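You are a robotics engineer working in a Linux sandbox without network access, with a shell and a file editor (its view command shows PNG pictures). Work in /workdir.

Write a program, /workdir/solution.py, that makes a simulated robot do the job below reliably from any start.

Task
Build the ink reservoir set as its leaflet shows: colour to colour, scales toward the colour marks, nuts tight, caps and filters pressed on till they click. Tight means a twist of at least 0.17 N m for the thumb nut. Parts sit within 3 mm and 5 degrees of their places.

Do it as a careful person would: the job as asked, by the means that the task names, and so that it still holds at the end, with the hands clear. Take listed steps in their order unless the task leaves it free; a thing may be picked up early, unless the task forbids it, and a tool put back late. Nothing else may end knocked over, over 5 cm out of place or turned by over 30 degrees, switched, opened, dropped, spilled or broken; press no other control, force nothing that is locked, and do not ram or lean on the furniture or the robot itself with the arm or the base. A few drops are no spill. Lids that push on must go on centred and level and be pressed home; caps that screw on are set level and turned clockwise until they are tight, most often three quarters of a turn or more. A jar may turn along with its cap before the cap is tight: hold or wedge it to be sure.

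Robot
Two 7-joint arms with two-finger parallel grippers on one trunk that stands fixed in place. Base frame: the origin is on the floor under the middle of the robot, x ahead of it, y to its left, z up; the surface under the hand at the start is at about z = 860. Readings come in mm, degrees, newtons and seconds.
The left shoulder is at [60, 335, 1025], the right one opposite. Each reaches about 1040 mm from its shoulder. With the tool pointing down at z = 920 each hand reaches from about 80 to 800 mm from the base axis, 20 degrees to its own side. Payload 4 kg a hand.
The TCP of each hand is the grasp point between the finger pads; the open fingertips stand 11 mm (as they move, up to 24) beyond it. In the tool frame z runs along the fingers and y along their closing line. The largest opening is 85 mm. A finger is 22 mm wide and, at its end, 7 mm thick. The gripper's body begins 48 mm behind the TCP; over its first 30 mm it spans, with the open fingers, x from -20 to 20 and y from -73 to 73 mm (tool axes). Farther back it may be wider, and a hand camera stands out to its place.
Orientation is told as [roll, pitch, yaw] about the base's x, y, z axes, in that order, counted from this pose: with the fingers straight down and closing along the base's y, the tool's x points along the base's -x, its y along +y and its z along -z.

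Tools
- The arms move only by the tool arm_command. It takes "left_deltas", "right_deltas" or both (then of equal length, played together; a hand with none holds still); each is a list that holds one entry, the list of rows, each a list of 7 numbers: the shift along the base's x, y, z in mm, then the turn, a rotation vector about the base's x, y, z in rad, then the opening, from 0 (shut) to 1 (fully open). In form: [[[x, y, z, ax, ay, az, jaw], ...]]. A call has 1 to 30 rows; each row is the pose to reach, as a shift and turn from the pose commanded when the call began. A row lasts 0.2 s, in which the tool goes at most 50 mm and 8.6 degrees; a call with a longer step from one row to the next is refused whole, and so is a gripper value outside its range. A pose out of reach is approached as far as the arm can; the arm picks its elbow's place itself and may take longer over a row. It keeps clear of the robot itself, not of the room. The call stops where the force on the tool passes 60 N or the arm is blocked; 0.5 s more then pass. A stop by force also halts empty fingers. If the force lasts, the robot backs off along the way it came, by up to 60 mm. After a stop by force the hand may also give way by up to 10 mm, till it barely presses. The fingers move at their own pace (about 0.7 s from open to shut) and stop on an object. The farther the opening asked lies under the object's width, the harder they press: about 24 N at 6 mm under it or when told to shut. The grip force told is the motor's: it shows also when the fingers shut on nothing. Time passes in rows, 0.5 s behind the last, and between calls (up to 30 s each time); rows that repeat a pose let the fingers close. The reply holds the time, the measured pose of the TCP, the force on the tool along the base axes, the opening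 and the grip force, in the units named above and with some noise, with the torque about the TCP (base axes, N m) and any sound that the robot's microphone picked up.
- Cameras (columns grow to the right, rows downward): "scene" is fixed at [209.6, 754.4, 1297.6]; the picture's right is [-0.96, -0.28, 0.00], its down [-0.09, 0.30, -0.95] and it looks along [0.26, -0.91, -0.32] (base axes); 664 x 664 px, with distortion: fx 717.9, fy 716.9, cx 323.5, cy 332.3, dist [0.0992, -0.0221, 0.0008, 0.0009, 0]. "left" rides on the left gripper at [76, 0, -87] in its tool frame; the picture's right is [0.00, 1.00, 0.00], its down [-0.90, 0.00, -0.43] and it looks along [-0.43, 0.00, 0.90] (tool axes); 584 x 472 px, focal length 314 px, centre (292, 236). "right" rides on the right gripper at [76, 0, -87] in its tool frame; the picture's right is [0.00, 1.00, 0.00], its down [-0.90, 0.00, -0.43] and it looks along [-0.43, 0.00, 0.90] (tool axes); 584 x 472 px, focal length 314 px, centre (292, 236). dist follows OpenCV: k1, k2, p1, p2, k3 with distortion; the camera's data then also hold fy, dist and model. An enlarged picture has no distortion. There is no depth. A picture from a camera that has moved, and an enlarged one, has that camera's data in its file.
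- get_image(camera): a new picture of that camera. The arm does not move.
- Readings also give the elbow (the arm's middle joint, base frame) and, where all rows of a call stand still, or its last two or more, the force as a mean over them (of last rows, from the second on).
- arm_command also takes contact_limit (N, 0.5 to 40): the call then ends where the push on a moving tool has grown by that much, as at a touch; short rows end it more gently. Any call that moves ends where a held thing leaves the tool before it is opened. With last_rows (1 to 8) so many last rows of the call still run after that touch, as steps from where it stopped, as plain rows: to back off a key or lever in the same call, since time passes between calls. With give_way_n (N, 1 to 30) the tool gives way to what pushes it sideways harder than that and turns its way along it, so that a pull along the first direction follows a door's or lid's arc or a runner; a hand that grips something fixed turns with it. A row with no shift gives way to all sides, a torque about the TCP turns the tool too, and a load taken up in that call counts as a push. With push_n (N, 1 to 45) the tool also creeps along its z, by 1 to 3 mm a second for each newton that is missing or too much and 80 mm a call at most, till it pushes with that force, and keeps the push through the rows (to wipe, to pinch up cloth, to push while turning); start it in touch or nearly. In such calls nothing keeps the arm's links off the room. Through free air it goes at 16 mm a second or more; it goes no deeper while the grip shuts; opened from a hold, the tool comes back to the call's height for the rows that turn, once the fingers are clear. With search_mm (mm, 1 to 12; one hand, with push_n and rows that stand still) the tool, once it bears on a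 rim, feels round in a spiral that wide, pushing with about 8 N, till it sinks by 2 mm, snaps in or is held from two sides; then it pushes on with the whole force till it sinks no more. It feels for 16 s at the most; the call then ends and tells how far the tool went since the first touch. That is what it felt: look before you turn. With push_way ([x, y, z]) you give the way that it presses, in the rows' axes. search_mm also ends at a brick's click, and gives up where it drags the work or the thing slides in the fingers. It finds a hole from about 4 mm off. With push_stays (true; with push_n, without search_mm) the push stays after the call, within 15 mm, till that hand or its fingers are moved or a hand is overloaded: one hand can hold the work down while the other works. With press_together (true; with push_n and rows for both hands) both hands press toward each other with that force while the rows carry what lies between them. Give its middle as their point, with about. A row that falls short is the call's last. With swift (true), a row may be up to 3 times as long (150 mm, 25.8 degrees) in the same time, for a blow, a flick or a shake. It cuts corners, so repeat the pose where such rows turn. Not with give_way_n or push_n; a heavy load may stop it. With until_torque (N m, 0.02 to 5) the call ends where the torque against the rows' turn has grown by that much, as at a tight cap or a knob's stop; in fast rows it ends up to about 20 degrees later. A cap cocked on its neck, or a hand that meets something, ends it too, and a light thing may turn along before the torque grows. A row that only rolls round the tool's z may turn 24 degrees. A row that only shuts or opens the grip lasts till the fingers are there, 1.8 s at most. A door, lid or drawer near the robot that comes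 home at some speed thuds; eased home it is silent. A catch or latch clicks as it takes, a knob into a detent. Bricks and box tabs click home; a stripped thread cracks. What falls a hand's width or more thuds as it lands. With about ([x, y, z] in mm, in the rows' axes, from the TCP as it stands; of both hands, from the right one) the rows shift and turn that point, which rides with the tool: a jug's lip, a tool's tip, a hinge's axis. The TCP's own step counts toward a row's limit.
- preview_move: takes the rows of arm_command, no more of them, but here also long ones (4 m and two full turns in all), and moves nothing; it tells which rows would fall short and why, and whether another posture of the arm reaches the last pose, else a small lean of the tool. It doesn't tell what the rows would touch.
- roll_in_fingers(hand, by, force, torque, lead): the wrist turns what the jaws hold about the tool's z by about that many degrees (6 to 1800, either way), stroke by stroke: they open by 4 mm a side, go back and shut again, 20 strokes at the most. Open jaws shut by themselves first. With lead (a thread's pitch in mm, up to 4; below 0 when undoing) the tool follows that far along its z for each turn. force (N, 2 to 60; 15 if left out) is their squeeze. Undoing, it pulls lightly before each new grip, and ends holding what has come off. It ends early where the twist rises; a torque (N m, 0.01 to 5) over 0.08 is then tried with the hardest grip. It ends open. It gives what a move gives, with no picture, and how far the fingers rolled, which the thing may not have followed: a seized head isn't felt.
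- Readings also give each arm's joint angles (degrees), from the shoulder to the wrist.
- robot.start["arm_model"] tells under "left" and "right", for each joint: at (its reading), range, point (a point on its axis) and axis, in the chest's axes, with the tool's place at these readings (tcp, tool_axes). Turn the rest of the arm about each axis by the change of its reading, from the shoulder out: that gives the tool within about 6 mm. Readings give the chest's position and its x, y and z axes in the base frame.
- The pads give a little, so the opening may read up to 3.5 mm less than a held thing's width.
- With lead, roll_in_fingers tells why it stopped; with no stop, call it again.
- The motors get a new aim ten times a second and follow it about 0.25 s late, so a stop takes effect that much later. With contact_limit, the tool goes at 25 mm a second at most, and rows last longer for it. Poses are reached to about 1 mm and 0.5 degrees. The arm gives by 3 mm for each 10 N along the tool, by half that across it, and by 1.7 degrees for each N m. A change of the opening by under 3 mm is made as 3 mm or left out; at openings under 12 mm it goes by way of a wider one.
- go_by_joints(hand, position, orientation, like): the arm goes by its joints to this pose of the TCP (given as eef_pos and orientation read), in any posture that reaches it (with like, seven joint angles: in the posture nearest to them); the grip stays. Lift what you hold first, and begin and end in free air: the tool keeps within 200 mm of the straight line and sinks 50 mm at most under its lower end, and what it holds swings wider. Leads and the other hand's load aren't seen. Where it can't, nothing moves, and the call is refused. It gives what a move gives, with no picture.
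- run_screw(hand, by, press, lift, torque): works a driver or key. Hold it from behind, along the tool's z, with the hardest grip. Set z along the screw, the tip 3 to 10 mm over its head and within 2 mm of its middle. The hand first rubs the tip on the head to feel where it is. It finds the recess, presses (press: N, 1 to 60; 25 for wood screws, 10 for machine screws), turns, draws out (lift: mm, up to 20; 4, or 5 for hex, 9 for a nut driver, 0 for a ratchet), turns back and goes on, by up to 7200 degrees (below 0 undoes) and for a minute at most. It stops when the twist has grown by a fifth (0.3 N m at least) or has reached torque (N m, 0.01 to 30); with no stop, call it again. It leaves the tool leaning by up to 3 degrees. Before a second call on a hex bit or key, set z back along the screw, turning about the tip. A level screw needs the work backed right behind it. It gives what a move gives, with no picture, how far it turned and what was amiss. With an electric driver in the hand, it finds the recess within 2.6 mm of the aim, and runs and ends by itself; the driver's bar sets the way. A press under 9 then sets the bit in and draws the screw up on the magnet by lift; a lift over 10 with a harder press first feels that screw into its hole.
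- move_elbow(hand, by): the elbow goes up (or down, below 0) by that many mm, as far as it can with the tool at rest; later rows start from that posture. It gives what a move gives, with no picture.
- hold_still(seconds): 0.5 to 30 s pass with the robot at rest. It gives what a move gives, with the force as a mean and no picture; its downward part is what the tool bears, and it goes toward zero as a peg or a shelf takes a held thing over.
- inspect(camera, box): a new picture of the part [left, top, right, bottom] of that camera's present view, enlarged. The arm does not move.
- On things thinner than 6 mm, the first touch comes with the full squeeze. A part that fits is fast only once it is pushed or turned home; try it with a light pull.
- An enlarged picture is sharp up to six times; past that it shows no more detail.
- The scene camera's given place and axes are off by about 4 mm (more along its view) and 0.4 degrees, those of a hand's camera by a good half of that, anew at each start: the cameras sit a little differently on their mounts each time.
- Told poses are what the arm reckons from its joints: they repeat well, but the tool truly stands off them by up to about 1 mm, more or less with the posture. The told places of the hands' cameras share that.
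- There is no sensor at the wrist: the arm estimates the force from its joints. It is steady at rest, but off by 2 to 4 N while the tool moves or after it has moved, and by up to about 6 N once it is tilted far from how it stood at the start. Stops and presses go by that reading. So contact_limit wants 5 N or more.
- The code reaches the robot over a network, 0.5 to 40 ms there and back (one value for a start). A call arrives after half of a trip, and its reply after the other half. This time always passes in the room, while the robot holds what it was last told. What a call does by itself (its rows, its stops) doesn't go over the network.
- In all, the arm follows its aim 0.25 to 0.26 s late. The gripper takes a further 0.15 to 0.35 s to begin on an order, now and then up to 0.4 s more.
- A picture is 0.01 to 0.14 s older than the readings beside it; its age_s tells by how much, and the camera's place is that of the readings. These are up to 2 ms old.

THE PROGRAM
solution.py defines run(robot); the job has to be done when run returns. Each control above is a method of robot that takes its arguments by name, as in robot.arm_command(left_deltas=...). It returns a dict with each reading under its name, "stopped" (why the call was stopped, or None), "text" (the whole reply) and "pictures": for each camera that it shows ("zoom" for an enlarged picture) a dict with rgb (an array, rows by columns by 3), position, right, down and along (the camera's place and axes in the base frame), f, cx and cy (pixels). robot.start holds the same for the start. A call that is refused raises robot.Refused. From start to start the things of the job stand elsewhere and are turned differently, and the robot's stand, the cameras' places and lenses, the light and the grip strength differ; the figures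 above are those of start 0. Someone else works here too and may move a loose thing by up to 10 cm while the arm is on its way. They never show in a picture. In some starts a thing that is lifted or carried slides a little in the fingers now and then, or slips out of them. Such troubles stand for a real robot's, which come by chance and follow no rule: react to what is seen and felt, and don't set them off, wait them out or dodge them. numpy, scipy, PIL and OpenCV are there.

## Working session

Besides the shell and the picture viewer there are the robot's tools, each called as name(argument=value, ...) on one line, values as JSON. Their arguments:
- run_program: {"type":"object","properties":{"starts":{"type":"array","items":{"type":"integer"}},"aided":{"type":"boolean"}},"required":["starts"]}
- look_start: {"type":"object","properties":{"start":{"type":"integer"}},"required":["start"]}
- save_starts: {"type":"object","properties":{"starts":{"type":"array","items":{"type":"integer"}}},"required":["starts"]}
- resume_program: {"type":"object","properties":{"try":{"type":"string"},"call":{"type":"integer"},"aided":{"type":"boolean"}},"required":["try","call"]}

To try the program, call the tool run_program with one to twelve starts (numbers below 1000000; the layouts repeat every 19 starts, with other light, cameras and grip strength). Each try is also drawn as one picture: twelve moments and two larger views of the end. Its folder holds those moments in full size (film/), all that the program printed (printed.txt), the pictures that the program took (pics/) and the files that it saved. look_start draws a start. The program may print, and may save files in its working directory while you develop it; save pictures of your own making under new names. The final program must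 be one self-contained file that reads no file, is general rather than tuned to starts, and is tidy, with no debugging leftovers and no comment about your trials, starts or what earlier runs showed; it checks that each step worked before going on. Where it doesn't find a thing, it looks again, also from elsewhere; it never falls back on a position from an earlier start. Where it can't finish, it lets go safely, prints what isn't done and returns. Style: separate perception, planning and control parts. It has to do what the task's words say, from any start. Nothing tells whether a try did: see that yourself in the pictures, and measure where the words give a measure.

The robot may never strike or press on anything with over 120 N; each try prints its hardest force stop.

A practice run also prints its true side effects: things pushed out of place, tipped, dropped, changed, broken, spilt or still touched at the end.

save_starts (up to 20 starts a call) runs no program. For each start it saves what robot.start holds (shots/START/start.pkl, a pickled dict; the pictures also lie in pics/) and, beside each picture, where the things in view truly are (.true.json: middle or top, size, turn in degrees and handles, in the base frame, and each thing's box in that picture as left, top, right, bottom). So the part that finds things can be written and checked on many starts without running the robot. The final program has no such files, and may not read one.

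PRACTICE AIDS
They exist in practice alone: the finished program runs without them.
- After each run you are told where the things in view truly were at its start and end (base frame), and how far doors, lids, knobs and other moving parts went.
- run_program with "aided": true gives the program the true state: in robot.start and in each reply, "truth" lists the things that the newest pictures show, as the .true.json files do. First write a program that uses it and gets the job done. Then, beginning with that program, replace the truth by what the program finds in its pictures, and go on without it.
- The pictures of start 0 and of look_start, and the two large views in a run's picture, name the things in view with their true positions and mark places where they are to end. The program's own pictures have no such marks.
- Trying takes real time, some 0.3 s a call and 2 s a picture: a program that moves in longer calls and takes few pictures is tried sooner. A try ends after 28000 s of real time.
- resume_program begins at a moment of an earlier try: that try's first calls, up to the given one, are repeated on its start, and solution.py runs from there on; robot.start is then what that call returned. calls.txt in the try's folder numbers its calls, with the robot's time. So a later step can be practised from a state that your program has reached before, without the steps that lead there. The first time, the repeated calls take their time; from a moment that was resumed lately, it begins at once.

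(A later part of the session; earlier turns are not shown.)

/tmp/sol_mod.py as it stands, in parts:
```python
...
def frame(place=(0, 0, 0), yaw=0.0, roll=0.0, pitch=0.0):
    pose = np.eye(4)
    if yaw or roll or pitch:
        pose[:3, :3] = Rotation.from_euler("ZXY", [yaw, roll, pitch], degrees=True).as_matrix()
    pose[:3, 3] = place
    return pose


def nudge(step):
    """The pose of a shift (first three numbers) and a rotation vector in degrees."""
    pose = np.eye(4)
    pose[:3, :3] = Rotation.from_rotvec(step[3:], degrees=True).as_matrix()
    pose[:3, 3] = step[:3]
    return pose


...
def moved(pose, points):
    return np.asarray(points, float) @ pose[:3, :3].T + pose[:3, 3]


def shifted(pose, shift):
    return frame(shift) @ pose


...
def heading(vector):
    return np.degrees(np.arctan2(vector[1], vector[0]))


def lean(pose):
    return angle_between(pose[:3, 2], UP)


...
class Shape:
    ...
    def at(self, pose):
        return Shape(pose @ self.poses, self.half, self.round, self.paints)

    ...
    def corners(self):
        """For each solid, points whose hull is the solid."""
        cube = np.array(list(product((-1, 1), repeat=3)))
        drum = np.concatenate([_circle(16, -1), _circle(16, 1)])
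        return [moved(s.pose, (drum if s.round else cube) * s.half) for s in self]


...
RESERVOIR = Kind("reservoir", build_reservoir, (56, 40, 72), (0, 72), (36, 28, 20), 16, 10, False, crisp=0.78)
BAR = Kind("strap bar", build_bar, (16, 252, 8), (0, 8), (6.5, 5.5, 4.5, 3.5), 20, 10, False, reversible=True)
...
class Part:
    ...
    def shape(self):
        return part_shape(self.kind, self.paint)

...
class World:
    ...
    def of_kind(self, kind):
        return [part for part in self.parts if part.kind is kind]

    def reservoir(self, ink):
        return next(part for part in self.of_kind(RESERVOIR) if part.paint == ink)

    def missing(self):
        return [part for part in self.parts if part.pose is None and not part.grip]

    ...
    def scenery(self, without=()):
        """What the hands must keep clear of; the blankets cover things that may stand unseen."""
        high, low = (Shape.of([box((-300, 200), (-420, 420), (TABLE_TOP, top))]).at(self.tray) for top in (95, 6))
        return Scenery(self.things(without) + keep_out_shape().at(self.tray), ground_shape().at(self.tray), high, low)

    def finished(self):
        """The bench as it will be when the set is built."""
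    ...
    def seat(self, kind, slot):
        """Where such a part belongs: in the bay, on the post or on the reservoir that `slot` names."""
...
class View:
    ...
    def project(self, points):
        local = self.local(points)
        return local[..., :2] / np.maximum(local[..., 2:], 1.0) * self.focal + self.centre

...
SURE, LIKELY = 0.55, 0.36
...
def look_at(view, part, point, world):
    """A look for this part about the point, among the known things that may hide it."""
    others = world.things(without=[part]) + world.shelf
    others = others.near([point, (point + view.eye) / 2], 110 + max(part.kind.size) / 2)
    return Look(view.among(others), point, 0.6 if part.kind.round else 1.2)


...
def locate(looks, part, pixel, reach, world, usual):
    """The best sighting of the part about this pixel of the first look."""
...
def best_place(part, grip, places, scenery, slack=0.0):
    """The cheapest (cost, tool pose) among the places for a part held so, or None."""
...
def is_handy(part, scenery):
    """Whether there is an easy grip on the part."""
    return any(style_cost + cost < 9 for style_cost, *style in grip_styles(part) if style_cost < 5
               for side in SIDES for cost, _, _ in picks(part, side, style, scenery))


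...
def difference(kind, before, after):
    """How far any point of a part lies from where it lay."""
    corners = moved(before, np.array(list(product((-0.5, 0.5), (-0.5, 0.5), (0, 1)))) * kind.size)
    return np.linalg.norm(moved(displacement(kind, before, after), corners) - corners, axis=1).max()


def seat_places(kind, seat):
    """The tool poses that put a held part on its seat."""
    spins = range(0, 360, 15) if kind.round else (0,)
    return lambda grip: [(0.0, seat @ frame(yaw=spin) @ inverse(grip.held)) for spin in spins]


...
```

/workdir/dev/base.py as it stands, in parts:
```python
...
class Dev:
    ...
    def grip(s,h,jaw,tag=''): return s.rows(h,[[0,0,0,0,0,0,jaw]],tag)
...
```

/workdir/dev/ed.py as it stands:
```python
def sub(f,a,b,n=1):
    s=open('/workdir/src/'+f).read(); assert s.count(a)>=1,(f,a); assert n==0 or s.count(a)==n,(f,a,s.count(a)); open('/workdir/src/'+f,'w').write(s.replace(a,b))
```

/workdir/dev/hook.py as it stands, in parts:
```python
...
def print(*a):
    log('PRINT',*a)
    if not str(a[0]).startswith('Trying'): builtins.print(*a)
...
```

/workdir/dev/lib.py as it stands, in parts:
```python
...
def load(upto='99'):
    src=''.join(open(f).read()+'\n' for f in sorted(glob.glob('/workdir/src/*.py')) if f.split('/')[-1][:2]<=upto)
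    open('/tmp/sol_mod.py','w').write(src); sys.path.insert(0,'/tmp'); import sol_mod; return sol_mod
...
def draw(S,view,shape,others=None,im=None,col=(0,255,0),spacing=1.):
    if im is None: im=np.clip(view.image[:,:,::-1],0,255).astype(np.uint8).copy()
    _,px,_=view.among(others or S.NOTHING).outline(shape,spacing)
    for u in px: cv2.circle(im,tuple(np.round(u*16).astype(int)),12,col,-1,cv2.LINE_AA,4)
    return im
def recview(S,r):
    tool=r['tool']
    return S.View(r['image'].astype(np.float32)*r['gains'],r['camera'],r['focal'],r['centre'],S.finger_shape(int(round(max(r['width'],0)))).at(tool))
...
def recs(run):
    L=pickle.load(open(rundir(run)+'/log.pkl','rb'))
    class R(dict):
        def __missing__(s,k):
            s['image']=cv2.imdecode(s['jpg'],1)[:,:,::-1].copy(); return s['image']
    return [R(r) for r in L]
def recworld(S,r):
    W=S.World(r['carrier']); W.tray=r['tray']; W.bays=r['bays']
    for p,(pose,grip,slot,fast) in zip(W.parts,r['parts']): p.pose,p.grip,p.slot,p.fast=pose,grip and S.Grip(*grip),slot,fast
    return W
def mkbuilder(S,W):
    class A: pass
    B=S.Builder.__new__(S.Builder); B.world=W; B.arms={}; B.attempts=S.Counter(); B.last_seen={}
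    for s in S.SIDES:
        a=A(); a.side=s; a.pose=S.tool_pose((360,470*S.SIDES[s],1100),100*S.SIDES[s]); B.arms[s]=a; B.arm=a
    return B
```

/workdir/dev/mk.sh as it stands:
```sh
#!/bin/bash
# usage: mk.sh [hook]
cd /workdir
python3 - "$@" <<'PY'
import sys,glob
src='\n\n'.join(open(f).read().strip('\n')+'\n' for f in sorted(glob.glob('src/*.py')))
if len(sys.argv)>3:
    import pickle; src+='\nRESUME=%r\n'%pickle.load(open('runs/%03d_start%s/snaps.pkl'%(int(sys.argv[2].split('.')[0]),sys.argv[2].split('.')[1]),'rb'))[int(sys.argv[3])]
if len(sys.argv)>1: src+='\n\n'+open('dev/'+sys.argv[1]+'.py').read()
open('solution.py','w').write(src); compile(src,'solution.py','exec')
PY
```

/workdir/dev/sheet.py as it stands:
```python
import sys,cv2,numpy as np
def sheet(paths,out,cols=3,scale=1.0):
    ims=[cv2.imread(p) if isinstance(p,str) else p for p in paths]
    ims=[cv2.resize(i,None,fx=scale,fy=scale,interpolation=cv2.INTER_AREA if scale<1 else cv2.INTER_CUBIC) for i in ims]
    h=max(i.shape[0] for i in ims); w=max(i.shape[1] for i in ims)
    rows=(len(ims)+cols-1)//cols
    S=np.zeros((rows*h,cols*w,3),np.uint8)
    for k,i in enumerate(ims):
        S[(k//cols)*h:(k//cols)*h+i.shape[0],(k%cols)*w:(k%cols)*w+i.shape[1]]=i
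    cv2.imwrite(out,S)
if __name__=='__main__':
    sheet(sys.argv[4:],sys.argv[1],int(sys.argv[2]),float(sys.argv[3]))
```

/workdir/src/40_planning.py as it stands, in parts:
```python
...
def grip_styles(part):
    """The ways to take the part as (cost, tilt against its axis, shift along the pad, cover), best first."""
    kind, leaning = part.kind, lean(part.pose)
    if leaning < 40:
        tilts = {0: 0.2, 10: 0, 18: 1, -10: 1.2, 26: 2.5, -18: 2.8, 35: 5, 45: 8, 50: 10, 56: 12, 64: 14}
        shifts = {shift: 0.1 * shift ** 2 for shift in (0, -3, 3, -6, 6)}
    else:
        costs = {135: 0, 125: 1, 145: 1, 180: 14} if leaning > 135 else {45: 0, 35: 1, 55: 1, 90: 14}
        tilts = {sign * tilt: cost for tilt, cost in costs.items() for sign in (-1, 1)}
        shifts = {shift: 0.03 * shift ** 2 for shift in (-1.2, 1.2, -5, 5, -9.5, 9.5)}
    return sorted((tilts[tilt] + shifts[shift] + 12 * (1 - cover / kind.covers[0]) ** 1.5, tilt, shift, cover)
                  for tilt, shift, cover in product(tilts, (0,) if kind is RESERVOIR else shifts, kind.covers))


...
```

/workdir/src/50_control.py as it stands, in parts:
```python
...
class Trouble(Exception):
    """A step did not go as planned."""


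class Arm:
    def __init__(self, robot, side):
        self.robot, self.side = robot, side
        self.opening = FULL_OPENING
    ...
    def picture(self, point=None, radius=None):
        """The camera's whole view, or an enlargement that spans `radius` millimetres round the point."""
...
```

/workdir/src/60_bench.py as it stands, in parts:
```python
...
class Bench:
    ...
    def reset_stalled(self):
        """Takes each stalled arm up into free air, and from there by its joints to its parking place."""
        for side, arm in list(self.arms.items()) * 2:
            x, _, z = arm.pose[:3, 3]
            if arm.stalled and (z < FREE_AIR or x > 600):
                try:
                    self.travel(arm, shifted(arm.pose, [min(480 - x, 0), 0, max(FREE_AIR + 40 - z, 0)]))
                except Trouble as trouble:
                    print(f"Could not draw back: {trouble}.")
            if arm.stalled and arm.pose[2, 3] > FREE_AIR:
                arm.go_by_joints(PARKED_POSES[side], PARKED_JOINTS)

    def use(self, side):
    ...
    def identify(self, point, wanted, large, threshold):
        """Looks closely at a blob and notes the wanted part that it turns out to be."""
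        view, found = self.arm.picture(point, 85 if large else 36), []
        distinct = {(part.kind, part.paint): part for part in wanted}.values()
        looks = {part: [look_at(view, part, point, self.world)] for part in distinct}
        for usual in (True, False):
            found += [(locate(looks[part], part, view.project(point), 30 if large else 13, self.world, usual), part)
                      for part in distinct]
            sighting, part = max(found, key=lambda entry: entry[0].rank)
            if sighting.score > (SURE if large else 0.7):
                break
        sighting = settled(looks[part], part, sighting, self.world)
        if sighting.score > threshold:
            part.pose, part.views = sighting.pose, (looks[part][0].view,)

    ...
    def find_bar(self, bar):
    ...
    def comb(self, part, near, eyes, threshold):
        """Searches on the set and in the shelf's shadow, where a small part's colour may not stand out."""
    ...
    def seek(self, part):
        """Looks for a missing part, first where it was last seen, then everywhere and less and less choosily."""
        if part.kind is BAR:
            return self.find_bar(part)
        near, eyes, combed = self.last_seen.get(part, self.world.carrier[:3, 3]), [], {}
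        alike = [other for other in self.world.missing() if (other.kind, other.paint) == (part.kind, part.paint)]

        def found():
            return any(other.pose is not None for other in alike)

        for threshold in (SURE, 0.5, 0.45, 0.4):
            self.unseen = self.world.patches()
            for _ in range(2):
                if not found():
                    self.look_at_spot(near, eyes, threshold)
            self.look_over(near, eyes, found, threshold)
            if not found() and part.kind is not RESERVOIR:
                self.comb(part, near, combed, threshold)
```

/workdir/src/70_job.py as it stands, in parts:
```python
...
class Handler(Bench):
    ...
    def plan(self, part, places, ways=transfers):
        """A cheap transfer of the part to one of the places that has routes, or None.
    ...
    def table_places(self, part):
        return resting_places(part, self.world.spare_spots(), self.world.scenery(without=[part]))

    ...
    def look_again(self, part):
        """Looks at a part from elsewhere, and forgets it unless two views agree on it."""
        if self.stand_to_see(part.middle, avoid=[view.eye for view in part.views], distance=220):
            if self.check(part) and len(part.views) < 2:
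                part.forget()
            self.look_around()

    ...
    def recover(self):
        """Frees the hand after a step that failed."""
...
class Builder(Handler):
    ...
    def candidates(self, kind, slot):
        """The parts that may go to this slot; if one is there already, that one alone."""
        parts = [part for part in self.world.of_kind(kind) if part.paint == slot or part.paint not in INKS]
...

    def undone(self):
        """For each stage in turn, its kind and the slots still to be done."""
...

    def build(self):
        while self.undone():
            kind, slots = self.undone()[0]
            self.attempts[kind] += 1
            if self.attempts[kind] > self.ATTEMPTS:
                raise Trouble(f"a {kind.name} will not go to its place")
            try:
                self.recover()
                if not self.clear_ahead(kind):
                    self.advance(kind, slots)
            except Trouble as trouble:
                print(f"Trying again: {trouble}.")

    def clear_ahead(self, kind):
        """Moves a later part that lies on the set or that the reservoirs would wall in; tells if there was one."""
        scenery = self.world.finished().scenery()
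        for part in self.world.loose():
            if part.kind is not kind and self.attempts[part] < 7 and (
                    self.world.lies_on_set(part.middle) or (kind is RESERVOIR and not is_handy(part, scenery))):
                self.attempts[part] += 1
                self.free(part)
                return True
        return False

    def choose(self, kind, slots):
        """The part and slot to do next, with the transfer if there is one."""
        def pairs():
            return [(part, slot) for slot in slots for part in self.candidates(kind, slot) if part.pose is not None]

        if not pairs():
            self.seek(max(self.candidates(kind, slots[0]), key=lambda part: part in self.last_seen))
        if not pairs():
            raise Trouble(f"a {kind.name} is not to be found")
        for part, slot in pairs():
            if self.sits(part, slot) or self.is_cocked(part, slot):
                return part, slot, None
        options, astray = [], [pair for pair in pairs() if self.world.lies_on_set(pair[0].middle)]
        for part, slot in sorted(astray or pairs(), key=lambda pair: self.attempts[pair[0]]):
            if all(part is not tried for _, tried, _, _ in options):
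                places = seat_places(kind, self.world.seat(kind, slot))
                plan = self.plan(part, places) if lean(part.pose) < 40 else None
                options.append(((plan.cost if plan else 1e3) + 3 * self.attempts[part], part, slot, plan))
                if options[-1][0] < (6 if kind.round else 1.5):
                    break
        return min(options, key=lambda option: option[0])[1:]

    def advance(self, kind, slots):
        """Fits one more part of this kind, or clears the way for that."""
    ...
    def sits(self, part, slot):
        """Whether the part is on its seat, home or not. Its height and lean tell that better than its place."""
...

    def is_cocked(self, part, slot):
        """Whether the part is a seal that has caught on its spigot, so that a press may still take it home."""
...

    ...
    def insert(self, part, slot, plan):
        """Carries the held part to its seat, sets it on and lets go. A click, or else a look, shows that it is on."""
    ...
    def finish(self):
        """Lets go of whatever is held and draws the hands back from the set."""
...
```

```bash
cd /workdir; python3 - <<'E'
import sys; sys.path.insert(0,'dev')
from ed import sub
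sub('60_bench.py','view.project(point), 30 if large else 13,','view.project(point), 45 if large else 13,')
sub('40_planning.py','''    return sorted((tilts[tilt] + shifts[shift] + 12 * (1 - cover / kind.covers[0]) ** 1.5, tilt, shift, cover)
                  for tilt, shift, cover in product(tilts, (0,) if kind is RESERVOIR else shifts, kind.covers))
''','''    if kind is RESERVOIR:
        shifts = {0: 0}
    return sorted((tilts[tilt] + shifts[shift] + 12 * (1 - cover / kind.covers[0]) ** 1.5, tilt, shift, cover)
                  for tilt, shift, cover in product(tilts, shifts, kind.covers))
''')
sub('60_bench.py','''        """Looks for a missing part, first where it was last seen, then everywhere and less and less choosily."""
        if part.kind is BAR:
            return self.find_bar(part)
''','''        """Looks for a missing part, first where it was last seen, then everywhere and less and less choosily.

        Returns whether it, or one just like it, has turned up.
        """
        if part.kind is BAR:
            self.find_bar(part)
            return part.pose is not None
''')
sub('60_bench.py','''                self.comb(part, near, combed, threshold)''','''                self.comb(part, near, combed, threshold)
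        return found()''')
sub('70_job.py','''                self.recover()
                if not self.clear_ahead(kind):
                    self.advance(kind, slots)
            except Trouble as trouble:
                print(f"Trying again: {trouble}.")
''','''                self.recover()
                self.account_for_reservoirs()
                if not self.clear_ahead(kind):
                    self.advance(kind, slots)
            except Trouble as trouble:
                self.attempts[kind] += 8 * isinstance(trouble, Lost)
                print(f"Trying again: {trouble}.")

    def find(self, part):
        if not self.seek(part):
            raise Lost(f"the {part} is not to be found")

    def account_for_reservoirs(self):
        """Makes sure of where the reservoirs are, since they stand tall enough to be in the hands' way."""
        for part in self.world.of_kind(RESERVOIR) * 2:
            if part.pose is None:
                self.find(part)
            if lean(part.pose) > 40 and len(part.views) < 2:
                self.look_again(part)
''')
sub('70_job.py','''            self.seek(max(self.candidates(kind, slots[0]), key=lambda part: part in self.last_seen))
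        if not pairs():
            raise Trouble(f"a {kind.name} is not to be found")
''','''            self.find(max(self.candidates(kind, slots[0]), key=lambda part: part in self.last_seen))
        if not pairs():
            raise Trouble(f"a {kind.name} has gone astray")
''')
sub('50_control.py','''    """A step did not go as planned."""
''','''    """A step did not go as planned."""


class Lost(Trouble):
    """A whole search has not turned a part up."""
''')
sub('70_job.py','''    except Trouble as trouble:
        print(f"Giving up: {trouble}.")
    builder.finish()
    for kind, slots in builder.undone():
        print(f"Not done: {len(slots)} x {kind.name}.")''','''    except Exception as error:      # whatever it was, the hands have to let go and draw back
        print(f"Giving up: {error!r}.")
    builder.finish()
    for kind, slots in builder.undone():
        print(f"Not done: {len(slots)} x {kind.name}.")''')
E
sed -n '/def choose/,/def advance/p' src/70_job.py | head -14; (OMP_NUM_THREADS=1 timeout 500 python3 dev/t_right.py 1 RESERVOIR BAR > /tmp/r1.txt 2>&1 & OMP_NUM_THREADS=1 timeout 500 python3 dev/t_right.py 2 RESERVOIR > /tmp/r2.txt 2>&1; wait); cat /tmp/r1.txt /tmp/r2.txt | cut -c1-250
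```

```text
    def choose(self, kind, slots):
        """The part and slot to do next, with the transfer if there is one."""
        def pairs():
            return [(part, slot) for slot in slots for part in self.candidates(kind, slot) if part.pose is not None]

        if not pairs():
            self.find(max(self.candidates(kind, slots[0]), key=lambda part: part in self.last_seen))
        if not pairs():
            raise Trouble(f"a {kind.name} has gone astray")
        for part, slot in pairs():
            if self.sits(part, slot) or self.is_cocked(part, slot):
                return part, slot, None
        options, astray = [], [pair for pair in pairs() if self.world.lies_on_set(pair[0].middle)]
        for part, slot in sorted(astray or pairs(), key=lambda pair: self.attempts[pair[0]]):
reservoir 180 (0, 0) (105, -200) c2.9 held[-29.0, -0.0, 2.0] t-54/35 gap0.0 ^89 | c0.6 held[25.0, 0.0, 48.0] t44/-45 gap0.0 ^0 3s
reservoir 180 (100, -50) (105, -200) c0.2 held[25.0, -0.0, -3.0] t45/-45 gap0.0 ^90 | c0.0 held[25.0, -0.0, 48.0] t44/-45 gap0.0 ^0 1s
reservoir 90 (0, 0) (-300, 40) c0.8 held[25.0, 0.0, 48.0] t45/-45 gap0.0 ^0 1s
reservoir 90 (100, -50) (-300, 40) c3.0 held[-29.0, 0.0, 43.0] t-34/55 gap0.0 ^0 1s
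strap bar 180 (0, 0) (-300, 40) c6.1 held[-6.0, 0.0, 21.0] t45/-45 gap0.0 ^89 | c5.1 held[10.0, -0.0, 26.0] t54/-35 gap1.1 ^0 15s
strap bar 180 (100, -50) (-100, -200) c4.8 held[-6.0, 0.0, 21.0] t45/-45 gap0.0 ^89 | c4.7 held[11.0, -0.0, 25.0] t44/-44 gap1.3 ^0 15s
strap bar 90 (0, 0) (105, -200) None | None | None | None | None | None 1s
strap bar 90 (100, -50) (105, -200) None | None | None | None | None | None 2s
reservoir 180 (0, 0) (-300, 40) c0.9 held[25.0, -0.0, -3.0] t45/-44 gap0.0 ^90 | c0.9 held[25.0, -0.0, 48.0] t44/-45 gap0.0 ^0 2s
reservoir 180 (100, -50) (-300, 40) c0.1 held[25.0, -0.0, -3.0] t45/-44 gap0.0 ^90 | c1.0 held[25.0, -0.0, 48.0] t44/-45 gap0.0 ^0 2s
reservoir 90 (0, 0) (-100, -200) c14.8 held[36.0, 0.0, 11.0] t0/0 gap0.0 ^89 | c0.6 held[25.0, 0.0, 48.0] t44/-45 gap0.0 ^0 1s
reservoir 90 (100, -50) (-100, -200) c0.6 held[25.0, 0.0, 48.0] t44/-45 gap0.0 ^0 1s
```

```bash
cd /workdir; cat > dev/t_fuzz.py <<'E'
import sys,time,traceback,signal; sys.path.insert(0,'dev')
from lib import *
S=load('70'); rng=np.random.default_rng(int(sys.argv[1])); T=time.time(); n=0; cut=0
class Cut(BaseException): pass
def h(*a): raise Cut()
signal.signal(signal.SIGALRM,h)
kinds=[k for k,_ in S.STAGES]
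while time.time()-T<float(sys.argv[2]):
    kind=kinds[n%6]; n+=1
    W=S.World(S.frame((604+rng.choice([0,50,100]),-50-rng.choice([0,50]),871))); W.bays=dict(zip(S.INKS,S.BAYS))
    stage=kinds[rng.integers(kinds.index(kind)+1)]
    for k,slots in S.STAGES:
        if k is stage: break
        for p,slot in zip(W.of_kind(k),slots): p.pose=W.seat(k,slot); p.slot=slot; p.fast=True
    B=mkbuilder(S,W); part=W.of_kind(kind)[0]; slot=dict(S.STAGES)[kind][0]
    turn=S.frame(yaw=rng.uniform(0,360),pitch=rng.choice([0,20,39,41,60,90,120,136,180]),roll=rng.choice([0,0,5,30]))@S.frame(yaw=rng.choice([0,90,37]))
    foot=np.concatenate(part.shape.at(turn).corners())[:,2].min()
    xy=rng.uniform((-300,-300),(120,300))
    part.pose=S.shifted(turn,S.moved(W.tray,(*xy,-5))-S.UP*foot); B.attempts[part]=int(rng.integers(9))
    jobs=[lambda:B.plan(part,B.table_places(part)),lambda:S.is_handy(part,W.finished().scenery()),lambda:(B.sits(part,slot),B.is_cocked(part,slot))]
    if kind.round: jobs.append(lambda:B.plan(part,B.table_places(part),S.rough_transfers))
    if stage is kind and S.lean(part.pose)<40: jobs.append(lambda:B.plan(part,S.seat_places(kind,W.seat(kind,slot))))
    for j in jobs:
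        signal.setitimer(signal.ITIMER_REAL,1.5)
        try:
            r=j()
            if isinstance(r,S.Transfer):
                for a in rng.choice([-45,-20,0,20,45,80],2):
                    g=r.grip._replace(held=S.nudge(np.r_[0,0,0,0,a,0])@r.grip.held); S.best_place(part,g,B.table_places(part),W.scenery(without=[part]),1.2)
        except Cut: cut+=1
        except Exception: print(kind.name,traceback.format_exc()[-500:])
        signal.setitimer(signal.ITIMER_REAL,0)
print(n,'cases',cut,'cut')
E
(OMP_NUM_THREADS=1 python3 dev/t_fuzz.py 1 240 > /tmp/r1.txt 2>&1 & sleep 3; OMP_NUM_THREADS=1 python3 dev/t_fuzz.py 2 240 > /tmp/r2.txt 2>&1; wait); cat /tmp/r1.txt /tmp/r2.txt | tail -40; grep -n "Still holding" -B22 runs/044_start79/log.txt | cut -c1-150
```

```text
           ~~~~~~~~~~~~~~~~~~~~~~~~~~^~~~~~~~~~~~~~
ValueError: matmul: Input operand 0 does not have enough dimensions (has 0, gufunc core with signature (n?,k),(k,m?)->(n?,m?) requires 1)

vent filter                                 ~~~~~~^^^^^^^^^^^
  File "/tmp/sol_mod.py", line 2304, in sits
    error = inverse(self.world.seat(part.kind, slot)) @ part.pose
                    ~~~~~~~~~~~~~~~^^^^^^^^^^^^^^^^^
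  File "/tmp/sol_mod.py", line 529, in seat
    return self.reservoir(slot).pose @ frame(place)
           ~~~~~~~~~~~~~~~~~~~~~~~~~~^~~~~~~~~~~~~~
ValueError: matmul: Input operand 0 does not have enough dimensions (has 0, gufunc core with signature (n?,k),(k,m?)->(n?,m?) requires 1)

filler cap                                 ~~~~~~^^^^^^^^^^^
  File "/tmp/sol_mod.py", line 2304, in sits
    error = inverse(self.world.seat(part.kind, slot)) @ part.pose
                    ~~~~~~~~~~~~~~~^^^^^^^^^^^^^^^^^
  File "/tmp/sol_mod.py", line 529, in seat
    return self.reservoir(slot).pose @ frame(place)
           ~~~~~~~~~~~~~~~~~~~~~~~~~~^~~~~~~~~~~~~~
ValueError: matmul: Input operand 0 does not have enough dimensions (has 0, gufunc core with signature (n?,k),(k,m?)->(n?,m?) requires 1)

vent filter                                 ~~~~~~^^^^^^^^^^^
  File "/tmp/sol_mod.py", line 2304, in sits
    error = inverse(self.world.seat(part.kind, slot)) @ part.pose
                    ~~~~~~~~~~~~~~~^^^^^^^^^^^^^^^^^
  File "/tmp/sol_mod.py", line 529, in seat
    return self.reservoir(slot).pose @ frame(place)
           ~~~~~~~~~~~~~~~~~~~~~~~~~~^~~~~~~~~~~~~~
ValueError: matmul: Input operand 0 does not have enough dimensions (has 0, gufunc core with signature (n?,k),(k,m?)->(n?,m?) requires 1)

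vent filter                                 ~~~~~~^^^^^^^^^^^
  File "/tmp/sol_mod.py", line 2304, in sits
    error = inverse(self.world.seat(part.kind, slot)) @ part.pose
                    ~~~~~~~~~~~~~~~^^^^^^^^^^^^^^^^^
  File "/tmp/sol_mod.py", line 529, in seat
    return self.reservoir(slot).pose @ frame(place)
           ~~~~~~~~~~~~~~~~~~~~~~~~~~^~~~~~~~~~~~~~
ValueError: matmul: Input operand 0 does not have enough dimensions (has 0, gufunc core with signature (n?,k),(k,m?)->(n?,m?) requires 1)

85 cases 133 cut
315- 926 1508    align blue vent filter blue -> [1.0, -1.0, -0.0]^0.0  
316- 930 1512    feel [0.0, 0.0, 982.6] [-0.0, -0.0, -1.0] 10 -> 2.8 at[625.6, -30.9, 985.4]^9.8 w17.7 F5.4 T-0.07 
317- 931 1515      TXT heard: snap
318- 931 1515    push 17 2 None -> None at[626.5, -30.8, 984.0]^10.1 w17.7 F15.6 T-0.07 (3.8s)
319- 935 1519  > advance vent filter [pink,yellow]
320- 935 1519    plan pink vent filter -> T0.3 right held[-1.4, -0.0, 32.2]^10.0 pick[441, -295, 898, -180, 10, 0] place[620, -75, 984, -180, 10, 0]  
321- 940 1525    check pink vent filter -> True [445.4, -294.6, 866.1]^0.0 n3  #218 
322- 945 1531    feel [441.1, -294.6, 898.0] [-0.0, -0.0, -1.0] 10 -> -0.4 at[441.2, -294.7, 897.6]^10.1 w26.4 F0.8 T0.17 
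323- 948 1533    fit_held pink vent filter -> S0.70 [-2.6, 0.7, 32.0]^10.0  w18.0 #220 
324- 950 1534    fit_held pink vent filter -> S0.69 [-2.6, 0.2, 32.0]^10.0  w18.0 #221 
325- 952 1537    fit_held pink vent filter -> S0.58 [-2.7, 0.1, 32.5]^10.0  w18.0 #222 
326- 954 1539    fit_held pink vent filter -> S0.63 [-2.5, 0.0, 31.8]^10.0  w18.0 #223 
327- 955 1539    align pink vent filter pink -> [-0.1, 0.3, 0.0]^0.0  
328- 960 1544    feel [0.0, 0.0, 983.3] [-0.0, -0.0, -1.0] 10 -> 6.2 at[622.8, -74.9, 989.5]^10.4 w18.0 F8.7 T0.15 
329- 961 1553      STOP stopped in row 10 (right hand): it sank and bears again, or is held from two sides
330- 961 1553    push 17 2 4 -> None at[625.4, -73.4, 982.9]^12.0 w17.7 F2.0 T0.15 (12.0s)
331- 962 1555    push 20 2 None -> None at[626.4, -73.1, 982.0]^13.0 w17.7 F20.4 T0.14 (3.4s)
332- 966 1558    fit_held pink vent filter -> S0.72 [-10.0, -0.4, 27.2]^42.6  w17.7 #225 (3.7s)
333- 966 1558  PRINT Trying again: the pink vent filter has shifted in the fingers.
334- 968 1561  > put_down pink vent filter
335- 970 1562    fit_held pink vent filter -> S0.68 [-10.1, -0.3, 28.0]^42.6  w17.7 #226 
336- 972 1568    fit_held pink vent filter -> S0.82 [-5.4, -0.3, 26.4]^33.4  w17.7 #227 
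337: 972 1568  PRINT Still holding the pink vent filter: the pink vent filter has shifted in the fingers.
```

```bash
cd /workdir; cat /tmp/r1.txt /tmp/r2.txt | grep -E "^[A-Za-z]*Error|cases|, in " | sed -E 's/line [0-9]+//' | sort | uniq -c | sort -rn | cut -c1-150; for d in runs/044_*; do echo -n "$d snaps $(grep -c 'heard.*snap' $d/log.txt) "; grep -c "torque grew" $d/log.txt; done;  OMP_NUM_THREADS=1 python3 dev/t_nut2.py 44.76 44.77 44.79 44.80 44.81 44.85 44.88 44.89 44.92 44.93 44.94 2>&1 | python3 -c "
import sys,re
for l in sys.stdin: print(l[:6],re.findall(r'seat (\S+)',l))"; grep -h "identify.*\^[1-9][0-9]" runs/04[34]*/log.txt | cut -c1-140
```

```text
     15 ValueError: matmul: Input operand 0 does not have enough dimensions (has 0, gufunc core with signature (n?,k),(k,m?)->(n?,m?) requires 1)
     15   File "/tmp/sol_mod.py", , in sits
     15   File "/tmp/sol_mod.py", , in seat
      1 94 cases 132 cut
      1 85 cases 133 cut
runs/044_start76 snaps 8 2
runs/044_start77 snaps 8 2
runs/044_start79 snaps 8 2
runs/044_start80 snaps 8 2
runs/044_start81 snaps 8 2
runs/044_start85 snaps 8 2
runs/044_start88 snaps 8 2
runs/044_start89 snaps 8 2
runs/044_start90 snaps 0 0
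runs/044_start92 snaps 8 2
runs/044_start93 snaps 8 2
runs/044_start94 snaps 8 2
44.76  ['0.83/0.34', '0.82/0.37', '0.74/0.28', '0.85/0.38', '0.81/0.32', '0.84/0.29']
44.77  ['0.89/0.39', '0.90/0.37', '0.83/0.30', '0.79/0.29', '0.88/0.37', '0.80/0.29']
44.79  ['0.74/0.28', '0.83/0.33', '0.78/0.29', '0.83/0.29', '0.88/0.33', '0.80/0.25']
44.80  ['0.80/0.32', '0.85/0.38', '0.75/0.30', '0.81/0.29', '0.86/0.35', '0.84/0.33']
44.81  ['0.93/0.39', '0.86/0.36', '0.81/0.30', '0.86/0.32', '0.93/0.40', '0.81/0.34']
44.85  ['0.95/0.49', '0.83/0.31', '0.77/0.27', '0.88/0.37', '0.93/0.42', '0.87/0.34']
44.88  ['0.66/0.27', '0.86/0.40', '0.72/0.33', '0.79/0.30', '0.95/0.41', '0.74/0.28']
44.89  ['0.87/0.37', '0.80/0.33', '0.95/0.47', '0.79/0.26', '0.89/0.37', '0.79/0.29']
44.92  ['0.65/0.29', '0.76/0.39', '0.90/0.42', '0.88/0.31', '0.94/0.42', '0.76/0.30']
44.93  ['0.83/0.36', '0.90/0.36', '0.77/0.28', '0.78/0.29', '0.82/0.34', '0.80/0.29']
44.94  ['0.88/0.38', '0.88/0.36', '0.78/0.27', '0.86/0.34', '0.90/0.36', '0.84/0.32']
  65  116    identify [730.9, -446.2, 867.0] -> None port seal [728.6, -446.2, 862.5]^20.3  #28 (10.8s)
  57   88    identify [683.2, -176.3, 867.0] -> None port seal [680.2, -176.8, 862.9]^21.3  #27 (10.8s)
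  87  158    identify [760.3, 87.6, 906.0] -> None black reservoir [738.4, 89.9, 872.0]^89.5  #45 (73.8s)
  88  140    identify [495.0, 226.1, 873.0] -> None black filler cap [484.7, 240.4, 877.9]^89.8  #51 (7.7s)
  64  114    identify [729.6, -448.0, 866.6] -> None port seal [726.9, -446.5, 862.5]^20.7  #28 (5.2s)
 918 1525      identify [385.7, 51.7, 866.9] -> None black filler cap [395.5, 51.3, 869.9]^89.5  #232 
  91  123    identify [659.7, 137.9, 906.0] -> None black reservoir [639.9, 140.2, 869.9]^89.9  #54 (48.6s)
  96  164    identify [760.2, 87.6, 905.7] -> None black reservoir [741.4, 90.9, 868.9]^89.4  #53 (62.7s)
```

```bash
cd /workdir; cat > dev/t_ident.py <<'E'
import sys,time; sys.path.insert(0,'/workdir/dev')
from lib import *
from multiprocessing import Pool
S=load('70')
def one(run):
    L=recs(run); out=[]
    for i,r in enumerate(L[:-1]):
        if not r['stack'] or r['stack'][-1]!='identify' or r['args'][1]!=85: continue
        W=recworld(S,r); W2=recworld(S,L[i+1]); B=mkbuilder(S,W); v=recview(S,r); B.arm.picture=lambda *a:v
        miss=[p for p in W.missing() if p.kind is S.RESERVOIR]
        old=[p for p,q in zip(W2.parts,W.parts) if p.pose is not None and q in miss]
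        pt=r['args'][0]
        if old: wanted=[W.reservoir(old[0].paint)]
        else: wanted=[p for p in miss if p.paint=='black']
        if not wanted: continue
        B.identify(pt,wanted,True,S.SURE); new=wanted[0].pose
        f=lambda p:None if p is None else (p[:3,3].round().tolist(),round(S.lean(p)),round(S.heading(p[:3,0])))
        o=old[0].pose if old else None
        if (o is None)!=(new is None) or (o is not None and S.difference(S.RESERVOIR,o,new)>4): print(run,i,wanted[0],'old',f(o),'new',f(new),flush=True)
        out.append(1)
    return len(out)
if __name__=='__main__': print(sum(Pool(2).map(one,sys.argv[1:],1)),'tested')
E
OMP_NUM_THREADS=1 timeout 570 python3 dev/t_ident.py 44.90 44.92 43.73 44.76 44.77 44.79 44.80 44.81 44.85 44.88 44.89 44.93 44.94 43.59 43.63 43.64 43.65 43.67 43.68 43.69 43.70 43.72
```

```text
44.90 54 black reservoir old ([640.0, 140.0, 870.0], 90, 89) new ([614.0, 136.0, 866.0], 0, -4)
44.92 40 black reservoir old ([717.0, 89.0, 865.0], 0, -11) new ([710.0, 79.0, 890.0], 90, 118)
43.73 33 black reservoir old None new ([718.0, 82.0, 884.0], 89, 117)
44.92 53 black reservoir old ([741.0, 91.0, 869.0], 89, 89) new ([715.0, 87.0, 865.0], 0, -4)
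44.93 49 black reservoir old ([619.0, 137.0, 866.0], 0, -1) new ([616.0, 136.0, 866.0], 0, -4)
44.89 38 black reservoir old None new ([731.0, 116.0, 885.0], 87, 117)
44.93 76 yellow reservoir old ([508.0, 216.0, 866.0], 0, 7) new None
44.94 51 black reservoir old None new ([617.0, 135.0, 865.0], 1, -4)
43.65 45 black reservoir old ([619.0, 137.0, 866.0], 0, 1) new ([616.0, 135.0, 866.0], 0, -3)
43.64 56 pink reservoir old ([606.0, 205.0, 866.0], 0, -34) new None
43.70 41 black reservoir old None new ([666.0, 86.0, 864.0], 2, -3)
43.70 60 black reservoir old ([668.0, 88.0, 866.0], 0, 0) new ([664.0, 86.0, 866.0], 0, -3)
146 tested
```

```bash
cd /workdir; cat > /tmp/t55.py <<'E'
import sys,time; sys.path.insert(0,'/workdir/dev')
from lib import *
S=load('40'); ims=[]
for run,i,ink in (('44.92',40,'black'),('43.73',33,'black'),('44.89',38,'black'),('44.93',76,'yellow'),('43.64',56,'pink'),('44.90',54,'black')):
    r=recs(run)[i]; W=recworld(S,r); v=recview(S,r); p=W.reservoir(ink); pt=r['args'][0]
    look=S.look_at(v,p,pt,W); im=r['image'][:,:,::-1].copy()
    for reach,usual,col in ((30,True,None),(45,True,(0,255,0)),(45,False,(0,0,255))):
        s=S.locate([look],p,v.project(pt),reach,W,usual)
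        if s.pose is None: print(run,reach,usual,None); continue
        print(run,reach,usual,round(s.score,2),round(s.rank,2),s.pose[:3,3].round(1),round(S.lean(s.pose)),round(S.heading(s.pose[:3,0])))
        if col: draw(S,v,p.shape.at(s.pose),im=im,col=col,spacing=2.)
    cv2.circle(im,tuple(v.project(pt).astype(int)),6,(255,255,0),2); ims.append(im)
sheet(ims,'/tmp/a.png',3,0.75)
E
OMP_NUM_THREADS=1 python3 /tmp/t55.py
```

```text
44.92 30 True 0.53 5.62 [720.1  89.9 862.9] 2 -10
44.92 45 True 0.53 5.62 [720.1  89.9 862.9] 2 -10
44.92 45 False 0.66 6.71 [709.7  79.2 889.6] 90 118
43.73 30 True 0.51 6.08 [714.6  80.4 865.6] 0 117
43.73 45 True 0.41 5.26 [718.9  85.  865.6] 0 -8
43.73 45 False 0.6 5.79 [718.2  82.3 883.5] 89 117
44.89 30 True 0.48 6.21 [666.8  86.  865.5] 0 -3
44.89 45 True 0.48 6.21 [666.8  86.  865.5] 0 -3
44.89 45 False 0.56 6.31 [731.4 115.6 885. ] 87 117
44.93 30 True 0.48 6.42 [508.4 216.5 865.6] 0 8
44.93 45 True 0.48 6.42 [508.4 216.5 865.6] 0 8
44.93 45 False 0.22 1.78 [510.2 218.8 884. ] 90 -66
43.64 30 True 0.55 7.41 [605.4 205.2 865.6] 0 -35
43.64 45 True 0.55 7.41 [605.4 205.2 865.6] 0 -35
43.64 45 False 0.3 3.55 [592.8 195.7 885.6] 90 105
44.90 30 True 0.36 3.45 [650.1 132.  867.5] 1 179
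44.90 45 True 0.59 6.79 [613.9 135.6 865.6] 0 -4
44.90 45 False 0.72 6.63 [639.7 140.2 869.9] 90 89
```

View /tmp/a.png

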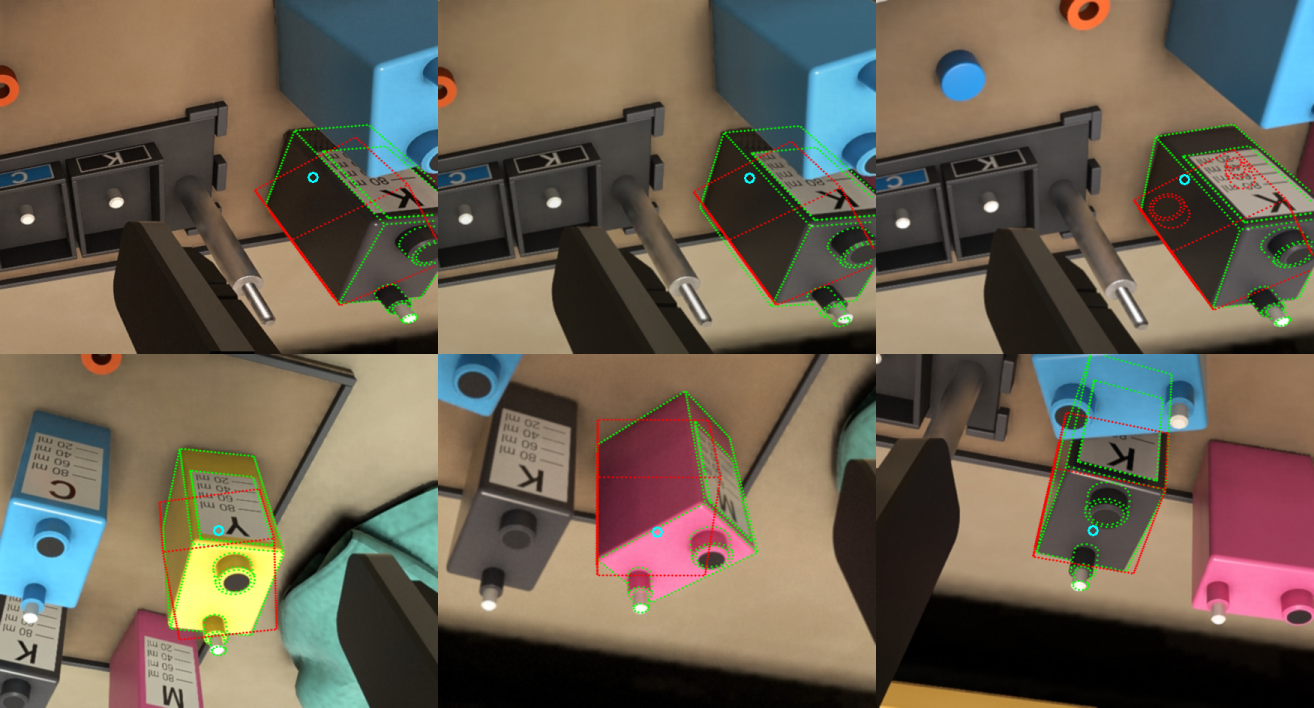

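```bash
cd /workdir; python3 - <<'E'
import sys; sys.path.insert(0,'dev')
from ed import sub
sub('60_bench.py','''        """Looks closely at a blob and notes the wanted part that it turns out to be."""
        view, found = self.arm.picture(point, 85 if large else 36), []
''','''        """Looks closely at a blob and notes the wanted part that it turns out to be.

        Unusual poses are tried where the usual ones fit badly; very badly, for a reservoir that nothing has touched.
        """
        view, found = self.arm.picture(point, 85 if large else 36), []
        untouched = not any(part in self.last_seen for part in wanted)
        enough = (LIKELY if untouched else SURE) if large else 0.7
''')
sub('60_bench.py','''            if sighting.score > (SURE if large else 0.7):''','''            if sighting.score > enough:''')
E
OMP_NUM_THREADS=1 timeout 570 python3 dev/t_ident.py 44.90 44.92 43.73 44.89 44.94 43.70; sed -n 88,100p runs/043_start69/log.txt | cut -c1-150; grep -n "thud\|left the tool" -A14 runs/044_start77/log.txt | cut -c1-150 | head -50
```

```text
44.92 40 black reservoir old ([717.0, 89.0, 865.0], 0, -11) new None
44.90 54 black reservoir old ([640.0, 140.0, 870.0], 90, 89) new ([614.0, 136.0, 866.0], 0, -4)
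43.73 45 black reservoir old ([738.0, 90.0, 872.0], 90, 89) new ([716.0, 89.0, 867.0], 3, -3)
44.92 53 black reservoir old ([741.0, 91.0, 869.0], 89, 89) new ([715.0, 87.0, 865.0], 0, -4)
44.94 51 black reservoir old None new ([617.0, 135.0, 865.0], 1, -4)
43.70 41 black reservoir old None new ([666.0, 86.0, 864.0], 2, -3)
43.70 60 black reservoir old ([668.0, 88.0, 866.0], 0, 0) new ([664.0, 86.0, 866.0], 0, -3)
47 tested
 208  446  > advance port seal [yellow]
 208  446    plan port seal -> T15.9 right held[-9.0, 0.0, 28.6]^35.0 pick[730, -446, 893, -180, 15, 0] place[653, -215, 899, -270, 35, 0]  (79.4s)
 214  475    check port seal -> True [728.5, -445.5, 863.1]^19.9 n3  #91 (5.1s)
 219  482    feel [729.7, -445.8, 893.0] [-0.0, -0.0, -1.0] 10 -> 0.4 at[730.5, -446.1, 893.5]^14.8 w26.9 F0.9 T0.12 
 222  484    fit_held port seal -> S0.82 [-9.4, -0.1, 28.4]^35.0  w15.4 #93 
 224  486    fit_held port seal -> S0.80 [-9.7, 0.1, 29.5]^35.0  w15.4 #94 
 226  490    fit_held port seal -> S0.77 [-9.6, -0.1, 27.5]^41.1  w15.4 #95 
 228  492    fit_held port seal -> S0.60 [-8.3, -0.4, 25.6]^41.1  w15.4 #96 
 228  492  PRINT Trying again: the port seal has shifted in the fingers.
 230  494  > put_down port seal
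 232  496    fit_held port seal -> S0.75 [-8.5, -0.2, 26.0]^41.1  w15.4 #97 
 234  499    fit_held port seal -> S0.74 [-8.1, -0.3, 25.6]^41.1  w15.4 #98 
 236  501    fit_held port seal -> S0.89 [-9.5, -0.1, 27.1]^41.1  w15.4 #99 
139: 330  557        TXT heard: thud
140: 330  557        STOP stopped in row 13 (right hand): the held thing left the tool
141: 330  557  PRINT Trying again: the right arm was stopped in row 13 (right hand): the held thing left the tool; the commanded pose is now the measu
142- 332  558  > advance reservoir
143- 332  558    plan black reservoir -> T0.5 left held[-6.3, 0.0, 55.7]^10.0 pick[617, 138, 921, 84, 10, 0] place[605, 28, 927, 90, 10, 0]  
144- 338  569    check black reservoir -> True [617.0, 135.3, 865.5]^0.0 n2  #133 (13.4s)
145- 340  569    identify [523.9, 82.7, 872.9] -> None pink vent filter [519.0, 84.4, 885.8]^0.0  #135 (3.1s)
146- 343  581    feel [617.4, 138.8, 921.4] [-0.0, -0.0, -1.0] 10 -> -0.2 at[617.6, 138.3, 921.2]^10.0 w67.2 F1.4 T0.16 
147- 346  583    fit_held black reservoir -> S0.66 [-6.9, -1.1, 55.5]^10.2  w56.1 #136 
148- 348  586    fit_held black reservoir -> S0.75 [-7.0, -0.8, 55.5]^10.3  w56.1 #137 
149- 350  588    fit_held black reservoir -> S0.76 [-7.0, -0.3, 56.1]^10.1  w56.1 #138 
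150- 352  589    fit_held black reservoir -> S0.75 [-6.9, -0.7, 56.5]^10.1  w56.1 #139 
151- 353  589    align black reservoir black -> [0.1, -0.1, -0.1]^0.0  (4.0s)
152- 357  596    feel [0.0, 0.0, 924.1] [-0.0, -0.0, -1.0] 10 -> 2.7 at[605.4, 27.7, 926.8]^10.0 w56.1 F4.6 T-0.02 
153- 362  600    see_seated black reservoir -> S0.84 [605.3, 25.0, 870.2]^0.1  #141 
154- 362  600  > free pink vent filter
155- 362  600    > set_aside pink vent filter
```

```bash
cd /workdir && dev/mk.sh && python3 dev/unused.py; wc -l solution.py; diff -r /tmp/src_044 src | head -200
```

```text
unused: []
undefined: set()
long: []
2492 solution.py
diff -r /tmp/src_044/40_planning.py src/40_planning.py
246a247,248
>     if kind is RESERVOIR:
>         shifts = {0: 0}
248c250
<                   for tilt, shift, cover in product(tilts, (0,) if kind is RESERVOIR else shifts, kind.covers))
---
>                   for tilt, shift, cover in product(tilts, shifts, kind.covers))
diff -r /tmp/src_044/50_control.py src/50_control.py
8a9,12
> class Lost(Trouble):
>     """A whole search has not turned a part up."""
> 
> 
diff -r /tmp/src_044/60_bench.py src/60_bench.py
181c181,184
<         """Looks closely at a blob and notes the wanted part that it turns out to be."""
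---
>         """Looks closely at a blob and notes the wanted part that it turns out to be.
> 
>         Unusual poses are tried where the usual ones fit badly; very badly, for a reservoir that nothing has touched.
>         """
182a186,187
>         untouched = not any(part in self.last_seen for part in wanted)
>         enough = (LIKELY if untouched else SURE) if large else 0.7
186c191
<             found += [(locate(looks[part], part, view.project(point), 30 if large else 13, self.world, usual), part)
---
>             found += [(locate(looks[part], part, view.project(point), 45 if large else 13, self.world, usual), part)
189c194
<             if sighting.score > (SURE if large else 0.7):
---
>             if sighting.score > enough:
254c259,262
<         """Looks for a missing part, first where it was last seen, then everywhere and less and less choosily."""
---
>         """Looks for a missing part, first where it was last seen, then everywhere and less and less choosily.
> 
>         Returns whether it, or one just like it, has turned up.
>         """
256c264,265
<             return self.find_bar(part)
---
>             self.find_bar(part)
>             return part.pose is not None
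270a280
>         return found()
diff -r /tmp/src_044/70_job.py src/70_job.py
213a214
>                 self.account_for_reservoirs()
216a218
>                 self.attempts[kind] += 8 * isinstance(trouble, Lost)
218a221,232
>     def find(self, part):
>         if not self.seek(part):
>             raise Lost(f"the {part} is not to be found")
> 
>     def account_for_reservoirs(self):
>         """Makes sure of where the reservoirs are, since they stand tall enough to be in the hands' way."""
>         for part in self.world.of_kind(RESERVOIR) * 2:
>             if part.pose is None:
>                 self.find(part)
>             if lean(part.pose) > 40 and len(part.views) < 2:
>                 self.look_again(part)
> 
236c250
<             self.seek(max(self.candidates(kind, slots[0]), key=lambda part: part in self.last_seen))
---
>             self.find(max(self.candidates(kind, slots[0]), key=lambda part: part in self.last_seen))
238c252
<             raise Trouble(f"a {kind.name} is not to be found")
---
>             raise Trouble(f"a {kind.name} has gone astray")
454,455c468,469
<     except Trouble as trouble:
<         print(f"Giving up: {trouble}.")
---
>     except Exception as error:      # whatever it was, the hands have to let go and draw back
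>         print(f"Giving up: {error!r}.")
```

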